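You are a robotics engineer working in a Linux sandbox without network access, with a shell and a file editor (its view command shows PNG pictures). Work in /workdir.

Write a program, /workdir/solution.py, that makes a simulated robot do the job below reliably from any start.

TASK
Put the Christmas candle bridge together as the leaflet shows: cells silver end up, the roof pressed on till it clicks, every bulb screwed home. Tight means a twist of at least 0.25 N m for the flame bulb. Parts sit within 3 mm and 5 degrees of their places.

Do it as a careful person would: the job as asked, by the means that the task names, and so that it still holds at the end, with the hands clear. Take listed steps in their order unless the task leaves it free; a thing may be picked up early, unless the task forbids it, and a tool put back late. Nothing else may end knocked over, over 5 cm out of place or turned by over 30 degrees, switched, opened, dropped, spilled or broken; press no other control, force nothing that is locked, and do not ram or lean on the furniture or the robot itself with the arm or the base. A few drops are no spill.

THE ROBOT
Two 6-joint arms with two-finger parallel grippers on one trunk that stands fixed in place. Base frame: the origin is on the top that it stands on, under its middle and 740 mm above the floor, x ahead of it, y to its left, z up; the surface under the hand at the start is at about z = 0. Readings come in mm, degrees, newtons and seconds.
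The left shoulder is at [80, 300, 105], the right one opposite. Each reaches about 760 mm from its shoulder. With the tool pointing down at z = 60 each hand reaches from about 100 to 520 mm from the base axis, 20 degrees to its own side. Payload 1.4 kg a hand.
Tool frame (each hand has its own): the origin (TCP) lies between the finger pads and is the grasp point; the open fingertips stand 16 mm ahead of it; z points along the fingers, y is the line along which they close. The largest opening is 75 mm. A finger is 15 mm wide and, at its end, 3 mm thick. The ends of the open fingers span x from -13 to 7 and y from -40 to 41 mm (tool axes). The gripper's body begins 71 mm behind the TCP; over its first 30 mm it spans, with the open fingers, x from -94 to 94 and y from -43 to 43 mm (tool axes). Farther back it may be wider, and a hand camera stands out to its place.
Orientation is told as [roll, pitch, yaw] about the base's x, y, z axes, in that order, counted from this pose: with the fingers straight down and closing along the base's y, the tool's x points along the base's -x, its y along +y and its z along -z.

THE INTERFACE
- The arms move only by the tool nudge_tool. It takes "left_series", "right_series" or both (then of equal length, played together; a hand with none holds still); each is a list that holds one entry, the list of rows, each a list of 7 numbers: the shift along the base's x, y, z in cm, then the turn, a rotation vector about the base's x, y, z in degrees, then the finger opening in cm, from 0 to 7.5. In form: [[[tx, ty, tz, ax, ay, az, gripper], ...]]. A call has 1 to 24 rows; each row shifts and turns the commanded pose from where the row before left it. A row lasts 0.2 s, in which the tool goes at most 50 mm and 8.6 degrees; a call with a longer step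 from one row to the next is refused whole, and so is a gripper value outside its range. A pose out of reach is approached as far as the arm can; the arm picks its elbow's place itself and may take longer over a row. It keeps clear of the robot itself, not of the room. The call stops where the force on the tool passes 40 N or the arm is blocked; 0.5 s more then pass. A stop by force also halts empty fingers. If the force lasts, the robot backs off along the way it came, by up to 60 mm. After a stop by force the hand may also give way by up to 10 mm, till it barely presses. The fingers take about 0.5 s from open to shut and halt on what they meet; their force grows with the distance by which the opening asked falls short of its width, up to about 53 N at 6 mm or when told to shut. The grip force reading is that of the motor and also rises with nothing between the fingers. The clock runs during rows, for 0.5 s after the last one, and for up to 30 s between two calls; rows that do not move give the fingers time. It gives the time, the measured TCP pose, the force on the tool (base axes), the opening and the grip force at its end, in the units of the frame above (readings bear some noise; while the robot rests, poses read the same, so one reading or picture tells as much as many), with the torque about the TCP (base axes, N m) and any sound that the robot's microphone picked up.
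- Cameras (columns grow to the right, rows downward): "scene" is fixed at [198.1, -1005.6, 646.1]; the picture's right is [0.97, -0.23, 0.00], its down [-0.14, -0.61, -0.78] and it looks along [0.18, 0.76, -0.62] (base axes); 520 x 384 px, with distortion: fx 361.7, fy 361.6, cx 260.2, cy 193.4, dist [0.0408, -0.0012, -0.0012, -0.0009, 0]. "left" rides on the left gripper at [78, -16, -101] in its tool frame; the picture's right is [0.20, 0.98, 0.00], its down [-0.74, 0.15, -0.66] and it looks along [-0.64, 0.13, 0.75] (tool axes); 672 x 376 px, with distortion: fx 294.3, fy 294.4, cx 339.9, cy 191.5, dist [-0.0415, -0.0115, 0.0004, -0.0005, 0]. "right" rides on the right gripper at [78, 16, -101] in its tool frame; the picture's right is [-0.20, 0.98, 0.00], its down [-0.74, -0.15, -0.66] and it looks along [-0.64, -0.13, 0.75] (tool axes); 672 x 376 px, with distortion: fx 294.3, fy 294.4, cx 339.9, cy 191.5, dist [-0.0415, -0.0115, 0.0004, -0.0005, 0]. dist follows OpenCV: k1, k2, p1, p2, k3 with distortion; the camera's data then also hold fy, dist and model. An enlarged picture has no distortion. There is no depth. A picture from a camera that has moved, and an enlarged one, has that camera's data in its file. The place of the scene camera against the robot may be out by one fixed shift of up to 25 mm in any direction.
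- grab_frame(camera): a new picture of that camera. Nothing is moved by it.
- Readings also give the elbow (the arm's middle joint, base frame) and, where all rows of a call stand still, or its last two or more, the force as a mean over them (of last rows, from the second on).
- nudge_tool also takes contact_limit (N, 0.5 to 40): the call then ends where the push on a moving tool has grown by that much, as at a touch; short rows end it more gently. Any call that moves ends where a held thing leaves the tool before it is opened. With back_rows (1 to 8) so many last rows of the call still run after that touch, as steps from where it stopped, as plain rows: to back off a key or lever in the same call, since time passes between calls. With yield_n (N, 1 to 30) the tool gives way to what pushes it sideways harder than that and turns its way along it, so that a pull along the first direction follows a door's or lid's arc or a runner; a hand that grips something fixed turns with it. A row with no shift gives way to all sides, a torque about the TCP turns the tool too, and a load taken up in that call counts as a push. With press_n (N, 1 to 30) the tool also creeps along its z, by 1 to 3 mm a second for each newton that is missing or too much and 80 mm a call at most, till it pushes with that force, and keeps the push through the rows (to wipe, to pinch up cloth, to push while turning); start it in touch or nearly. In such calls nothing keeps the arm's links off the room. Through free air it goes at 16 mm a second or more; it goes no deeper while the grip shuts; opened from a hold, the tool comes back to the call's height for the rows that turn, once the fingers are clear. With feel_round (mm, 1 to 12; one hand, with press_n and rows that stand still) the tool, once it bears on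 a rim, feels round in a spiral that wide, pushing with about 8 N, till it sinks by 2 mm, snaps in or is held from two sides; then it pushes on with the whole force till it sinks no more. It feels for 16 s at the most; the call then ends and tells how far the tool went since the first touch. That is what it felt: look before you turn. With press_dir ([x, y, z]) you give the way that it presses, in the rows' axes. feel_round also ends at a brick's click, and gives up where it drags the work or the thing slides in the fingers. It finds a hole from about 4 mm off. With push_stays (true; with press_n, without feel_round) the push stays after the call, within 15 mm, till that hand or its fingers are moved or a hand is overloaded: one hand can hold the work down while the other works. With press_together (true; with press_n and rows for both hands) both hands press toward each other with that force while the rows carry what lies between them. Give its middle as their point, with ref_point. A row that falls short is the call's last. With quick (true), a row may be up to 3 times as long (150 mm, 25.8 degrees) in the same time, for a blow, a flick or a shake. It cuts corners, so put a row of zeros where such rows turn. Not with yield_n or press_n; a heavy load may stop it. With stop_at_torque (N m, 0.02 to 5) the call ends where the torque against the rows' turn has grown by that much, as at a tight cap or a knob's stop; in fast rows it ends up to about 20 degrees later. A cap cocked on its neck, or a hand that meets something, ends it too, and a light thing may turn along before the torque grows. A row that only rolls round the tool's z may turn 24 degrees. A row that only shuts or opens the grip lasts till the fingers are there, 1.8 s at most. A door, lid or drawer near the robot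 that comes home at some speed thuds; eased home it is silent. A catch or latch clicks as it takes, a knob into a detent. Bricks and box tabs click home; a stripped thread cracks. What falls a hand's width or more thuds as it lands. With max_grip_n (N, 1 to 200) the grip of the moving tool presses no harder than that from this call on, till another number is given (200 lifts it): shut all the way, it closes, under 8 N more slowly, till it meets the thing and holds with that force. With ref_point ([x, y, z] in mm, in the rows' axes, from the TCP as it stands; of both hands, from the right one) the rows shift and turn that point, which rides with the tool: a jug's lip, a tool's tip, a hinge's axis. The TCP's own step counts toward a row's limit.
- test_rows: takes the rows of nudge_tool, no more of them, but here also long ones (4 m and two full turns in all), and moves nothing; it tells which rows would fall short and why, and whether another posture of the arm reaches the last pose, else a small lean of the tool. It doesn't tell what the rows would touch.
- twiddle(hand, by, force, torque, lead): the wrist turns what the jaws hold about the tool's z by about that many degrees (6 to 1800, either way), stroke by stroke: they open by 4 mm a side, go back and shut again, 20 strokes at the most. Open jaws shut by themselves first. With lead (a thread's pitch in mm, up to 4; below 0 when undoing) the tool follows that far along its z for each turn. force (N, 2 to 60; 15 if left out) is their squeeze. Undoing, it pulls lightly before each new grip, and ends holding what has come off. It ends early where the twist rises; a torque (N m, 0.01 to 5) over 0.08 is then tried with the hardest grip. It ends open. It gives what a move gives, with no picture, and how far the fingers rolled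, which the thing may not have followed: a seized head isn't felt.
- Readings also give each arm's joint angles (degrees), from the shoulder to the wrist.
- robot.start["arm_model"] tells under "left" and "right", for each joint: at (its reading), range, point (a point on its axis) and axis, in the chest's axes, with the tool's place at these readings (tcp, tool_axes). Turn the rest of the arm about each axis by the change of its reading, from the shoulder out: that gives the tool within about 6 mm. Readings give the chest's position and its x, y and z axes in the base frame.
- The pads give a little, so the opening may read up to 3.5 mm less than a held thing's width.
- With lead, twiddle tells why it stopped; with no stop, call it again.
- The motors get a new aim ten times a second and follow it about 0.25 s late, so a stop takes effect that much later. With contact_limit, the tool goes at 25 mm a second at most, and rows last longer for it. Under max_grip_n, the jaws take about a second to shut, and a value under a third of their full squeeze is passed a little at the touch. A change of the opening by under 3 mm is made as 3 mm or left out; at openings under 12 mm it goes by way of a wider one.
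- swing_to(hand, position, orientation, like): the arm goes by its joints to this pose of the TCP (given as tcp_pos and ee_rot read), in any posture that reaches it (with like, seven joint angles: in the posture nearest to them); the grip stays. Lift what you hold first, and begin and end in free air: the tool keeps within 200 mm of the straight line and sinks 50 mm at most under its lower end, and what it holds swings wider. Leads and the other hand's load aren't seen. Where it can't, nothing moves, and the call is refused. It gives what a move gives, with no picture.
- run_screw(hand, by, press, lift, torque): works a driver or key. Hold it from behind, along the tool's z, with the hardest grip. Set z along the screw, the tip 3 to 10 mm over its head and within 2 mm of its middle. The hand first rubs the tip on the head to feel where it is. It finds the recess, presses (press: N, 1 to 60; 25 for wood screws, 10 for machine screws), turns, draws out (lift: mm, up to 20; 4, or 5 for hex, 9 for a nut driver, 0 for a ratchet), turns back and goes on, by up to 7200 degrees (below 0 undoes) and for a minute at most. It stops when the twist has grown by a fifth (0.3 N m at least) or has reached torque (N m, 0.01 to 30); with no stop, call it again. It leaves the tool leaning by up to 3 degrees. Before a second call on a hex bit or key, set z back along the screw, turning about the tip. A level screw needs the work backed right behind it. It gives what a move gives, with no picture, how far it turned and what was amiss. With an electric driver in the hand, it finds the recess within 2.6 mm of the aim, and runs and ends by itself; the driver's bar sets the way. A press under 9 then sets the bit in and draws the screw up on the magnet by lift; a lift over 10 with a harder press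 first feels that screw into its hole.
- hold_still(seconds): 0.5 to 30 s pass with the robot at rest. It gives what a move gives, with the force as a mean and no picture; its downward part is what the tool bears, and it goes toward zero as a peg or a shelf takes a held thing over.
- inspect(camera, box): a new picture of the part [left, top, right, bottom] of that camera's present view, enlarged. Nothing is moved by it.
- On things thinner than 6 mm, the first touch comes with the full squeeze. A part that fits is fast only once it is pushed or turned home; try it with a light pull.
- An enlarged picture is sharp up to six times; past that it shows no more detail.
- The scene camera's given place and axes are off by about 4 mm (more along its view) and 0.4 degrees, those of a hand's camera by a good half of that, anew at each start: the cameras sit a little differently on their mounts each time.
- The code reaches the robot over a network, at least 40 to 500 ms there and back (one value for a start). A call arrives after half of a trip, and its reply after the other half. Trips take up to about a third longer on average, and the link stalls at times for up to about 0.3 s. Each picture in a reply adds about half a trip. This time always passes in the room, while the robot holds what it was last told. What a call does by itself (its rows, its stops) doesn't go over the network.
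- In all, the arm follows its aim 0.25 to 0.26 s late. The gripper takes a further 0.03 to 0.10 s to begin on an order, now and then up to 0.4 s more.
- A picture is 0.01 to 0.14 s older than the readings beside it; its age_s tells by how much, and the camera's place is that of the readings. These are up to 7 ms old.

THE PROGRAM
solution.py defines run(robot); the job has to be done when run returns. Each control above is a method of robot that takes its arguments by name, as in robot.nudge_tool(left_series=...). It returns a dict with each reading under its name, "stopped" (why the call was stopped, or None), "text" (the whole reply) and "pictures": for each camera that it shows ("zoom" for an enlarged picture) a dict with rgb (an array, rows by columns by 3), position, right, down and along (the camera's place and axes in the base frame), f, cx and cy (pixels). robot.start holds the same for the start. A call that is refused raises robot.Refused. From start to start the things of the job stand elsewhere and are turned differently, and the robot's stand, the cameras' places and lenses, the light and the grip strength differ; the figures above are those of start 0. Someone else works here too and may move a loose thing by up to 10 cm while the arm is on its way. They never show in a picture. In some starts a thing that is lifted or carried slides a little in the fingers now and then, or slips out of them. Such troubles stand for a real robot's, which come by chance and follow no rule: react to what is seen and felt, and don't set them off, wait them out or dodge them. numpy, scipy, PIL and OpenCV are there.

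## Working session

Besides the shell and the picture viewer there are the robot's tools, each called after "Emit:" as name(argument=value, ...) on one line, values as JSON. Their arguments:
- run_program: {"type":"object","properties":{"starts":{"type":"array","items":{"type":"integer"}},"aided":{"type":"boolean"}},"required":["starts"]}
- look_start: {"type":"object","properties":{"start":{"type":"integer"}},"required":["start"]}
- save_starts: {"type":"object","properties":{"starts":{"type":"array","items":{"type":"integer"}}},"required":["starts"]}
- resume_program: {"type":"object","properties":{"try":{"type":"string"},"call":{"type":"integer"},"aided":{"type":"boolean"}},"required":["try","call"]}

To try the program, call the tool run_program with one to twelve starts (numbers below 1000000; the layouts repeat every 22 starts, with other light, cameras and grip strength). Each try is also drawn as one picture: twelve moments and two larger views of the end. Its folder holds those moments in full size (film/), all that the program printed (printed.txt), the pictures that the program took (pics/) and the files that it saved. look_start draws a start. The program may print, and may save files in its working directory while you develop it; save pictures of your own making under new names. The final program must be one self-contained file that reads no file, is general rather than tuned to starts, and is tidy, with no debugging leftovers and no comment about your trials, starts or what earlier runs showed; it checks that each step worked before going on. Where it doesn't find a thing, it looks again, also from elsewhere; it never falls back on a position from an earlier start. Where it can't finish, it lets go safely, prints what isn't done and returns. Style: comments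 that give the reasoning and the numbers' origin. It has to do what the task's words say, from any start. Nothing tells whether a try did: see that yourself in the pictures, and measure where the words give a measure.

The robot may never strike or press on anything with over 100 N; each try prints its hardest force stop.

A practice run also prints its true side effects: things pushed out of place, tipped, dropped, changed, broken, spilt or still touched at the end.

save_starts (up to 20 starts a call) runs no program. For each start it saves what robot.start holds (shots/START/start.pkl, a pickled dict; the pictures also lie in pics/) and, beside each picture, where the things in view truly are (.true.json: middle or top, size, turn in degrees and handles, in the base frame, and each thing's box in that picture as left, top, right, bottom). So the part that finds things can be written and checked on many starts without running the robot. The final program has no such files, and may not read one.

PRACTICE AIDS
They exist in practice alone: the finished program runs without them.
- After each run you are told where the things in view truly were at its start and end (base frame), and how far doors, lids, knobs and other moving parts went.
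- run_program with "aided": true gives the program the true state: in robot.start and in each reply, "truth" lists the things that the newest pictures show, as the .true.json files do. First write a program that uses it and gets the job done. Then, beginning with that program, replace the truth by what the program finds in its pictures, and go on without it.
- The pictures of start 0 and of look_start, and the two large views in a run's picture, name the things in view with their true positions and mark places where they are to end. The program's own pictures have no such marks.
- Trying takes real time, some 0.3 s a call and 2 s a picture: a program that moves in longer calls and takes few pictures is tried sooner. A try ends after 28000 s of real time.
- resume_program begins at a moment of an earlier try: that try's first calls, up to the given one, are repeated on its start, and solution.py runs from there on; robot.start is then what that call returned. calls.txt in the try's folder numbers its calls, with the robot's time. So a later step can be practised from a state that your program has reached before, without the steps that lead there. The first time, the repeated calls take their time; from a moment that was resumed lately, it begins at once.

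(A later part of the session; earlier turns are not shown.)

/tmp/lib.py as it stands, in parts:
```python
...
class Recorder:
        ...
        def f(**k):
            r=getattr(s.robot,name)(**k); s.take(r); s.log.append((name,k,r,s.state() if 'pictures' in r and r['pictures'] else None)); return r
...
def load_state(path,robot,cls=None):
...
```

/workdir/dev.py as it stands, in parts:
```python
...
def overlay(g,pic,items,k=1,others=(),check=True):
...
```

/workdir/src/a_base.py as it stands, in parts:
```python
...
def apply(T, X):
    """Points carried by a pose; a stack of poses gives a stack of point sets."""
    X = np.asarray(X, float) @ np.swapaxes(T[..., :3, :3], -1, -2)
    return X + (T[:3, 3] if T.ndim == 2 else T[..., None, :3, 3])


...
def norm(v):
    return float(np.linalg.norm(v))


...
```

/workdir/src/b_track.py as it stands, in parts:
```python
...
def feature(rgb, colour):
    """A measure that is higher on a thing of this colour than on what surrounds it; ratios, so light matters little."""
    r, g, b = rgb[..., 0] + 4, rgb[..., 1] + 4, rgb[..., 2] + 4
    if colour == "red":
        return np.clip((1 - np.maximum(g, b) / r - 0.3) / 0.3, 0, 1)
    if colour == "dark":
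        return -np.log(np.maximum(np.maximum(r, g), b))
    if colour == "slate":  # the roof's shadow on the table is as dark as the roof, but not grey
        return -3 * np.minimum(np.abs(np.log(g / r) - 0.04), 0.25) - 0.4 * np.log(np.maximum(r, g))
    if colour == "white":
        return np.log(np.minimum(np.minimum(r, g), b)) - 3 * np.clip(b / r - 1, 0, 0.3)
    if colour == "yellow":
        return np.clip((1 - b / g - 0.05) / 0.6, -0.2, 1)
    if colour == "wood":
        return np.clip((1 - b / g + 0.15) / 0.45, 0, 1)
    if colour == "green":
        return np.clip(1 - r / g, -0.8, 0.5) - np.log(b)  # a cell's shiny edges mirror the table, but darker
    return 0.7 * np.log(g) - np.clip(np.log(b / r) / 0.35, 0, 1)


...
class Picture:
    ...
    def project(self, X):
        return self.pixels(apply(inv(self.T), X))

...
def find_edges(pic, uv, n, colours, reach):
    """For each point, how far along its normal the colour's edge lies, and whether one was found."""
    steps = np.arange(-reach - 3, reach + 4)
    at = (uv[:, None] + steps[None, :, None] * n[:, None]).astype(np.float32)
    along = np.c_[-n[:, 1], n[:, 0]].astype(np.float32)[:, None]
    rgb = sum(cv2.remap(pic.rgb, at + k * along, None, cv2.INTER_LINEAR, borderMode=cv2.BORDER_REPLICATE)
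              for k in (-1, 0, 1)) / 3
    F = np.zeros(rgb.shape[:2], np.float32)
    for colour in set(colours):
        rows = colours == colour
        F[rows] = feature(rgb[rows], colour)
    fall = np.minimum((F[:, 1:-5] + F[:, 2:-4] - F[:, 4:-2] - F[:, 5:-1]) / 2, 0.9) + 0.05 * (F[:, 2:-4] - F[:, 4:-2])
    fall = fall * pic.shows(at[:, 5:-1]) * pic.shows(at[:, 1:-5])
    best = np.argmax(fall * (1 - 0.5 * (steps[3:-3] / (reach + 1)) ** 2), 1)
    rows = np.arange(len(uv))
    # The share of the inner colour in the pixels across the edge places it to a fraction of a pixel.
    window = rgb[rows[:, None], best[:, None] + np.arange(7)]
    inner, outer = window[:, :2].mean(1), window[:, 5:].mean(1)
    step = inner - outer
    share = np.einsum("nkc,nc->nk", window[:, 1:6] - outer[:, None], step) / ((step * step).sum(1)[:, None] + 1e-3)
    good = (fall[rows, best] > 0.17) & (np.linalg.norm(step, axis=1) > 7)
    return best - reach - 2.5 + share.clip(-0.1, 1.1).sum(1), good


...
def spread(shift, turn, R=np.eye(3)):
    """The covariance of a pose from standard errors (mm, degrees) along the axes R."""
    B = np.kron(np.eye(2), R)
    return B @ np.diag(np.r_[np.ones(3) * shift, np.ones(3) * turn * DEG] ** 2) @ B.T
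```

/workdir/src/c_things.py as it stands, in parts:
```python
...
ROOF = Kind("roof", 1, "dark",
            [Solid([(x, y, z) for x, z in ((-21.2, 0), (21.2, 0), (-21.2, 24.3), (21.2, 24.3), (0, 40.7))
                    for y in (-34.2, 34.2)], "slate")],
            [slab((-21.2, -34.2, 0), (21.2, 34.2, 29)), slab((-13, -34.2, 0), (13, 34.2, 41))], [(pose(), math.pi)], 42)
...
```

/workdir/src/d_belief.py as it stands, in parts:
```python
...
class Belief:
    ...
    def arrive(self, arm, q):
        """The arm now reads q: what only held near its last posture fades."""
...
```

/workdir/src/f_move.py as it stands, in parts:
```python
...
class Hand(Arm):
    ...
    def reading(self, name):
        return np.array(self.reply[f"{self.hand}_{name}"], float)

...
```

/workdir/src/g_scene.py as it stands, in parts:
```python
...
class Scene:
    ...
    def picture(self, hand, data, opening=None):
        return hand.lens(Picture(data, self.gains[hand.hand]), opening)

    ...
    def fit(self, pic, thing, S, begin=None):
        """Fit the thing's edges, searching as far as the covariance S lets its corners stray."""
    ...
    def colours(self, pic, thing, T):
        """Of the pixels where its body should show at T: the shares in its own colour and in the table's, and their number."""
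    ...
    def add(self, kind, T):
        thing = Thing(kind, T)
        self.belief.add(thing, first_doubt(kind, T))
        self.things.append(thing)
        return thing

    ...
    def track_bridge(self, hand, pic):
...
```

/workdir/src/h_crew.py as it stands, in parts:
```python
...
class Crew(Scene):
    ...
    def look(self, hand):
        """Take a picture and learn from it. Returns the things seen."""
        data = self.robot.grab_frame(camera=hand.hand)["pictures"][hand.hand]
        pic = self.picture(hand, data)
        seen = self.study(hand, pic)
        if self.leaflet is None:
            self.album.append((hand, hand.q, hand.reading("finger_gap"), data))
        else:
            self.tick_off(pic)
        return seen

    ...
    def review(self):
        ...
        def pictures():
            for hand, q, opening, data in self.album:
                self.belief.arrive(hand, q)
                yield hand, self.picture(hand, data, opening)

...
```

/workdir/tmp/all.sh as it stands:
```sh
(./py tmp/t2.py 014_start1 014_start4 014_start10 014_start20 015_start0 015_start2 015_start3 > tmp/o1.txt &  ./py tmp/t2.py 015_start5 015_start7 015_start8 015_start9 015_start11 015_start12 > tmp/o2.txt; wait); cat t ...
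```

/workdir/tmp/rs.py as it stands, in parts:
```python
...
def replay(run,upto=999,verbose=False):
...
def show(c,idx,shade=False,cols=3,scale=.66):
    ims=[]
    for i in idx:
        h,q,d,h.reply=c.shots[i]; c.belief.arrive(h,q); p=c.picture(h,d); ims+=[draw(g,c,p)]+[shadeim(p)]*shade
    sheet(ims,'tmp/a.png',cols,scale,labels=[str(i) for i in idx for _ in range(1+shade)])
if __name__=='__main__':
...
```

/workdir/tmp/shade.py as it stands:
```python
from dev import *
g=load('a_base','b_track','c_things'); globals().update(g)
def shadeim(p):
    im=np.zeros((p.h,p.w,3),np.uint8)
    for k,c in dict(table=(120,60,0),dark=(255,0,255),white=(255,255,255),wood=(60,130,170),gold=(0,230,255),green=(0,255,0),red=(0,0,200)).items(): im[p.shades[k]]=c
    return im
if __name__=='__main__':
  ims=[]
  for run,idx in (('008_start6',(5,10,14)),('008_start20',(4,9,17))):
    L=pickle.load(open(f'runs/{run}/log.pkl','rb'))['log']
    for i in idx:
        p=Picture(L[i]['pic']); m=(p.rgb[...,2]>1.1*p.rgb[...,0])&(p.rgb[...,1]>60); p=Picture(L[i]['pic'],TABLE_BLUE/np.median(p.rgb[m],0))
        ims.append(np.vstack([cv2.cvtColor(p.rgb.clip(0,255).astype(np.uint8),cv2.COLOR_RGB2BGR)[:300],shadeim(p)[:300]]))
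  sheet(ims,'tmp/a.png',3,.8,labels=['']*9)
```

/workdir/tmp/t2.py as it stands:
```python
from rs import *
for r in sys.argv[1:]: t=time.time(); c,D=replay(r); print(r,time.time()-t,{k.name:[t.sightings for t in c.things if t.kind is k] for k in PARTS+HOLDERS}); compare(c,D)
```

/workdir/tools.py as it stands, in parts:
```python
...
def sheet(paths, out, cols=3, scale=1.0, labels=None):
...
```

```bash
cd /workdir && python3 - <<'EOF'
s=open('src/h_crew.py').read()
s=s.replace('self.album.append((hand, hand.q, hand.reading("finger_gap"), data))','self.album.append((hand, [h.q for h in self.hands], hand.reading("finger_gap"), data))')
s=s.replace('''            for hand, q, opening, data in self.album:
                self.belief.arrive(hand, q)
''','''            for hand, postures, opening, data in self.album:
                for arm, q in zip(self.hands, postures):
                    self.belief.arrive(arm, q)
''')
open('src/h_crew.py','w').write(s)
EOF
cat > tmp/d4.py <<'EOF'
from rs import *
c,D=replay('015_start8'); t=load_state('states/s8.pkl',None); t=[t for t in t.things if t.kind is ROOF][0]; t=c.add(ROOF,t.T); ims=[]
for i in (51,49,54,53,37,48,30):
    h,q,d,h.reply=c.shots[i]; c.belief.arrive(h,q); p=c.picture(h,d); c.track_bridge(h,p); f=c.fit(p,t,spread((2,2,.1),(.1,.1,2))); print(i,f.hits,f.total,c.colours(p,t,f.T))
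    u,v=(p.project(apply(t.T,ROOF.centre))*3).astype(int); ims.append(np.pad(overlay(g,p,[(ROOF.pieces,f.T)],3),((200,200),(200,200),(0,0)))[v+20:v+380,u+20:u+380])
    if i in(49,30,53):
        F=feature(cv2.GaussianBlur(p.rgb,(0,0),.6),'slate'); F=cv2.resize(((F+2.6)*230).clip(0,255).astype(np.uint8),None,fx=3,fy=3); ims.append(np.pad(np.dstack([F]*3),((200,200),(200,200),(0,0)))[v+20:v+380,u+20:u+380])
sheet(ims,'tmp/a.png',5,.8)
EOF
./py tmp/d4.py
```

```text
51 20 42 (np.float64(1.0), np.float64(0.2823529411764706), 1700)
49 30 58 (np.float64(1.0), np.float64(0.18556701030927836), 2037)
54 26 63 (np.float64(1.0), np.float64(0.14606741573033707), 2225)
53 43 77 (np.float64(1.0), np.float64(0.23157894736842105), 3610)
37 46 73 (np.float64(1.0), np.float64(0.4883720930232558), 2838)
48 30 68 (np.float64(1.0), np.float64(0.015625), 1856)
30 24 58 (np.float64(0.9900990099009901), np.float64(0.21782178217821782), 2222)
```

View /workdir/tmp/a.png

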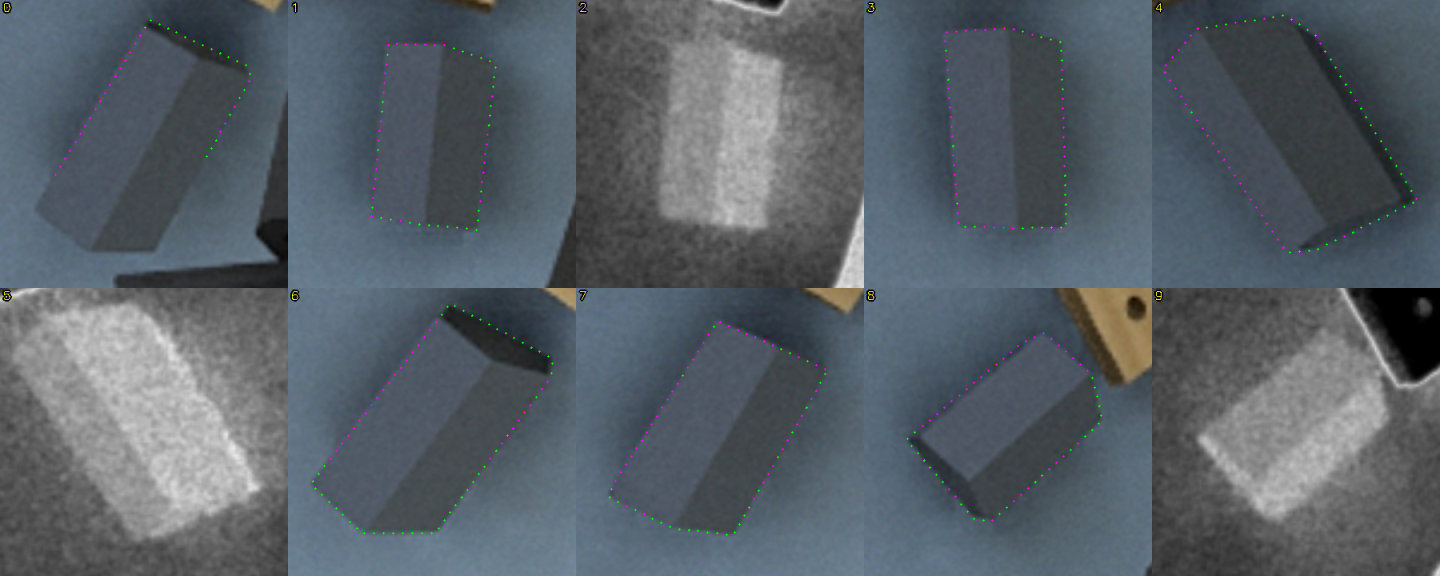

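```bash
cd /workdir && python3 - <<'EOF'
s=open('src/b_track.py').read()
a=s.index('    if colour == "slate":'); b=s.index('    if colour == "white":')
s=s[:a]+s[b:]
s=s.replace('''    if colour == "dark":
        return''','''    if colour in ("dark", "slate"):
        return''')
s=s.replace('''    fall = np.minimum((F[:, 1:-5] + F[:, 2:-4] - F[:, 4:-2] - F[:, 5:-1]) / 2, 0.9) + 0.05 * (F[:, 2:-4] - F[:, 4:-2])
''','''
    def drop(values):
        return (values[:, 1:-5] + values[:, 2:-4] - values[:, 4:-2] - values[:, 5:-1]) / 2

    fall = np.minimum(drop(F), 0.9) + 0.05 * (F[:, 2:-4] - F[:, 4:-2])
    if "slate" in colours:  # the roof is darker than the table but may be lighter than its own shadow
        change = np.linalg.norm(drop(np.log(rgb + 4)), axis=-1)
        fall = np.maximum(fall, np.minimum(2.2 * change, 0.17 + 0.3 * change))
''')
open('src/b_track.py','w').write(s)
EOF
sed -i "s/    if i in(49,30,53):/    if 0:/" tmp/d4.py; ./py tmp/d4.py; sh tmp/all.sh | grep -v median
```

```text
51 35 40 (np.float64(1.0), np.float64(0.5), 342)
49 49 58 (np.float64(1.0), np.float64(0.125), 672)
54 54 63 (np.float64(1.0), np.float64(0.06060606060606061), 825)
53 56 77 (np.float64(1.0), np.float64(0.12195121951219512), 1558)
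37 70 73 (np.float64(1.0), np.float64(0.5272727272727272), 1815)
48 67 68 (np.float64(1.0), np.float64(0.0), 1885)
30 53 58 (np.float64(1.0), np.float64(0.04225352112676056), 1562)
014_start1 11.821820974349976 {cell: [18, 7], roof: [17], dish: [17, 16, 15, 15, 18], sleeve: [20, 14, 15, 14, 14], bulb: [10, 11, 12, 11, 11], bulb strip: [20], peg strip: [21], cell block: [19]}
014_start4 11.823309659957886 {cell: [14, 7], roof: [], dish: [16, 14, 18, 6, 3], sleeve: [20, 16, 16, 16, 14], bulb: [9, 14, 7, 5, 2], bulb strip: [12], peg strip: [25], cell block: [15]}
014_start10 10.78263783454895 {cell: [15, 10], roof: [10], dish: [12, 15, 14, 14, 7], sleeve: [16, 7, 9, 9, 5], bulb: [12, 16, 14, 15, 12], bulb strip: [16], peg strip: [15], cell block: [18]}
014_start20 7.338534593582153 {cell: [8, 7], roof: [5], dish: [11, 12, 11, 17, 12], sleeve: [11, 10, 11, 14, 8], bulb: [7, 7, 11, 7, 9], bulb strip: [9], peg strip: [18], cell block: [11]}
015_start0 8.991431951522827 {cell: [13, 7], roof: [8], dish: [12, 10, 13, 12, 10], sleeve: [11, 9, 11, 10, 8], bulb: [7, 7, 11, 6, 8], bulb strip: [7], peg strip: [18], cell block: [13]}
015_start2 5.117503881454468 {cell: [3, 7], roof: [7], dish: [9, 4, 5, 7, 5, 1], sleeve: [7, 7, 4, 4, 3], bulb: [3, 6, 4, 5, 3], bulb strip: [11], peg strip: [11], cell block: [6]}
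015_start3 9.73618483543396 {cell: [10, 5], roof: [10], dish: [20, 16, 11, 12, 1, 10], sleeve: [17, 9, 8, 8, 4], bulb: [8, 10, 10, 10, 10], bulb strip: [], peg strip: [16, 10], cell block: [13]}
015_start5 5.857920169830322 {cell: [8, 5], roof: [6], dish: [6, 4, 4, 8, 5], sleeve: [6, 8, 5, 5, 4], bulb: [7, 5, 4, 2, 5, 3], bulb strip: [4], peg strip: [5, 2], cell block: [6]}
015_start7 5.318531036376953 {cell: [5], roof: [4], dish: [8, 7, 1, 7, 7, 6], sleeve: [6, 6, 6, 7, 6], bulb: [4, 3, 3, 6, 6], bulb strip: [5], peg strip: [8], cell block: [8]}
  MISSING green cell (154.0, -429.0, 25.0) 0
015_start8 10.764561891555786 {cell: [12, 9], roof: [2], dish: [10, 8, 10, 10, 8], sleeve: [13, 6, 8, 7, 8], bulb: [12, 11, 13, 10, 8], bulb strip: [18], peg strip: [15], cell block: [14]}
015_start9 5.520530462265015 {cell: [5, 6], roof: [5], dish: [5, 6, 4, 7, 6], sleeve: [4, 6, 4, 7, 5], bulb: [3, 3, 6, 3, 1], bulb strip: [5], peg strip: [9], cell block: [6]}
015_start11 4.993992567062378 {cell: [4, 5], roof: [3], dish: [5, 5, 7, 7, 5], sleeve: [9, 6, 5, 4, 5], bulb: [4, 4, 3, 5, 2, 3], bulb strip: [5], peg strip: [5], cell block: [5]}
  off flame bulb [ 347. -687.   10.] [-0.24  1.09  0.93] 86 90 3
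015_start12 6.282598495483398 {cell: [6, 7], roof: [4], dish: [8, 9, 4, 8, 7], sleeve: [8, 8, 7, 8, 6], bulb: [9, 5, 9, 7, 3], bulb strip: [11], peg strip: [9], cell block: [9]}
```

```bash
cd /workdir && ls -la src tmp && wc -l src/*.py && cat b.sh build.sh py
```

```text
src:
total 112
drwxr-xr-x  2 agent agent  4096 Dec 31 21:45 .
drwxr-xr-x 11 agent agent  4096 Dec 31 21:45 ..
-rw-r--r--  1 agent agent  6534 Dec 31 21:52 a_base.py
-rw-r--r--  1 agent agent 18370 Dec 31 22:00 b_track.py
-rw-r--r--  1 agent agent  6477 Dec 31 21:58 c_things.py
-rw-r--r--  1 agent agent  6479 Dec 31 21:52 d_belief.py
-rw-r--r--  1 agent agent  6785 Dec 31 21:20 e_room.py
-rw-r--r--  1 agent agent  7317 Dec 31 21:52 f_move.py
-rw-r--r--  1 agent agent 14554 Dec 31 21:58 g_scene.py
-rw-r--r--  1 agent agent 11809 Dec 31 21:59 h_crew.py
-rw-r--r--  1 agent agent 11344 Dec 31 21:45 i_plan.py
-rw-r--r--  1 agent agent  3535 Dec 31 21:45 j_hand.py

tmp:
total 8960
drwxr-xr-x  2 agent agent    4096 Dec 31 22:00 .
drwxr-xr-x 11 agent agent    4096 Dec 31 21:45 ..
-rw-r--r--  1 agent agent  545244 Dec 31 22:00 a.png
-rw-r--r--  1 agent agent     288 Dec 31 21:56 all.sh
-rw-r--r--  1 agent agent 1636393 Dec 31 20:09 b.png
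-rw-r--r--  1 agent agent    6602 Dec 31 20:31 bridges.pkl
-rw-r--r--  1 agent agent    2343 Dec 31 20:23 cal1.py
-rw-r--r--  1 agent agent     421 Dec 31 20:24 cal2.py
-rw-r--r--  1 agent agent    1355 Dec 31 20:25 cal3.py
-rw-r--r--  1 agent agent    2173 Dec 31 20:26 cal4.py
-rw-r--r--  1 agent agent     290 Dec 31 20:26 cal5.py
-rw-r--r--  1 agent agent    2075 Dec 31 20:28 cal6.py
-rw-r--r--  1 agent agent    5530 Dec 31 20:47 close.py
-rw-r--r--  1 agent agent    3182 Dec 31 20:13 collect.py
-rw-r--r--  1 agent agent    1079 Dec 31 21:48 d1.py
-rw-r--r--  1 agent agent    1600 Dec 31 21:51 d2.py
-rw-r--r--  1 agent agent    1152 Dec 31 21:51 d3.py
-rw-r--r--  1 agent agent     784 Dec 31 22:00 d4.py
-rw-r--r--  1 agent agent    1338 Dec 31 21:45 dbg.py
-rw-r--r--  1 agent agent    1482 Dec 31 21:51 dry.py
-rw-r--r--  1 agent agent    1461 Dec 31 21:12 dry2.py
-rw-r--r--  1 agent agent    2627 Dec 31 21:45 e1.py
-rw-r--r--  1 agent agent    1757 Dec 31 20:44 ekf1.py
-rw-r--r--  1 agent agent     518 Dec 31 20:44 ekf2.py
-rw-r--r--  1 agent agent     432 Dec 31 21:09 fb.py
-rw-r--r--  1 agent agent    2669 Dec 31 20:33 fing.py
-rw-r--r--  1 agent agent    2669 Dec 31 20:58 fing2.py
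-rw-r--r--  1 agent agent    2098 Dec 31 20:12 fit0.py
-rw-r--r--  1 agent agent   20642 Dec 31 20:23 fit16.pkl
-rw-r--r--  1 agent agent   20642 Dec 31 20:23 fit6.pkl
-rw-r--r--  1 agent agent   10382 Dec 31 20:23 fit7.pkl
-rw-r--r--  1 agent agent    1760 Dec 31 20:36 fric.py
-rw-r--r--  1 agent agent    1120 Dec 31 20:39 fric_a.py
-rw-r--r--  1 agent agent    1084 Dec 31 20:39 fric_b.py
-rw-r--r--  1 agent agent    3041 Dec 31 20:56 glob1.py
-rw-r--r--  1 agent agent    2082 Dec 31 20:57 glob2.py
-rw-r--r--  1 agent agent    2494 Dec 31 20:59 hold.py
-rw-r--r--  1 agent agent    1084 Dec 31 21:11 hold2.py
-rw-r--r--  1 agent agent       0 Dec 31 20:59 leaf.pkl
-rw-r--r--  1 agent agent    1245 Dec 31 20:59 leaf.py
-rw-r--r--  1 agent agent     360 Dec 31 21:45 m1.py
-rw-r--r--  1 agent agent     747 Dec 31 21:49 m2.py
-rw-r--r--  1 agent agent     203 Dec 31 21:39 mkstates.py
-rw-r--r--  1 agent agent    2177 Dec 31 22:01 o1.txt
-rw-r--r--  1 agent agent    2020 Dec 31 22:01 o2.txt
-rw-r--r--  1 agent agent 6682188 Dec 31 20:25 obs.pkl
-rw-r--r--  1 agent agent    1379 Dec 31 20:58 oth.py
-rw-r--r--  1 agent agent    3424 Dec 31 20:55 parts.py
-rw-r--r--  1 agent agent    1440 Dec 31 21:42 plan1.py
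-rw-r--r--  1 agent agent    1332 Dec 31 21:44 plan2.py
-rw-r--r--  1 agent agent    1993 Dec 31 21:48 rec.py
-rw-r--r--  1 agent agent    1002 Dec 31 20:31 room.py
-rw-r--r--  1 agent agent    1223 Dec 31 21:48 rp.py
-rw-r--r--  1 agent agent    3825 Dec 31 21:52 rs.py
-rw-r--r--  1 agent agent     801 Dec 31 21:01 shade.py
-rw-r--r--  1 agent agent    1184 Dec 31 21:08 shade2.py
-rw-r--r--  1 agent agent    2701 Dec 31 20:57 shapes.pkl
-rw-r--r--  1 agent agent     549 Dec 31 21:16 surv.py
-rw-r--r--  1 agent agent    2093 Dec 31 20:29 survey.py
-rw-r--r--  1 agent agent     483 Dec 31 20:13 t1.py
-rw-r--r--  1 agent agent     186 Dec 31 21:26 t2.py
-rw-r--r--  1 agent agent     539 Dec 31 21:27 t3.py
-rw-r--r--  1 agent agent    1306 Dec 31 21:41 top.py
-rw-r--r--  1 agent agent     889 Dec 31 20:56 zchk.py
  179 src/a_base.py
  366 src/b_track.py
  106 src/c_things.py
  143 src/d_belief.py
  138 src/e_room.py
  139 src/f_move.py
  255 src/g_scene.py
  229 src/h_crew.py
  193 src/i_plan.py
   70 src/j_hand.py
 1818 total
#!/bin/bash
cd /workdir; ./build.sh src/[a-z]_*.py tmp/rec.py tmp/dbg.py "$@"
#!/bin/bash
# usage: build.sh file... -> solution.py
cat "$@" > /workdir/solution.py; python3 -m py_compile /workdir/solution.py
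#!/bin/bash
cd /workdir; OMP_NUM_THREADS=1 OPENBLAS_NUM_THREADS=1 PYTHONPATH=/workdir:/workdir/tmp:$PYTHONPATH exec python3 "$@"
```

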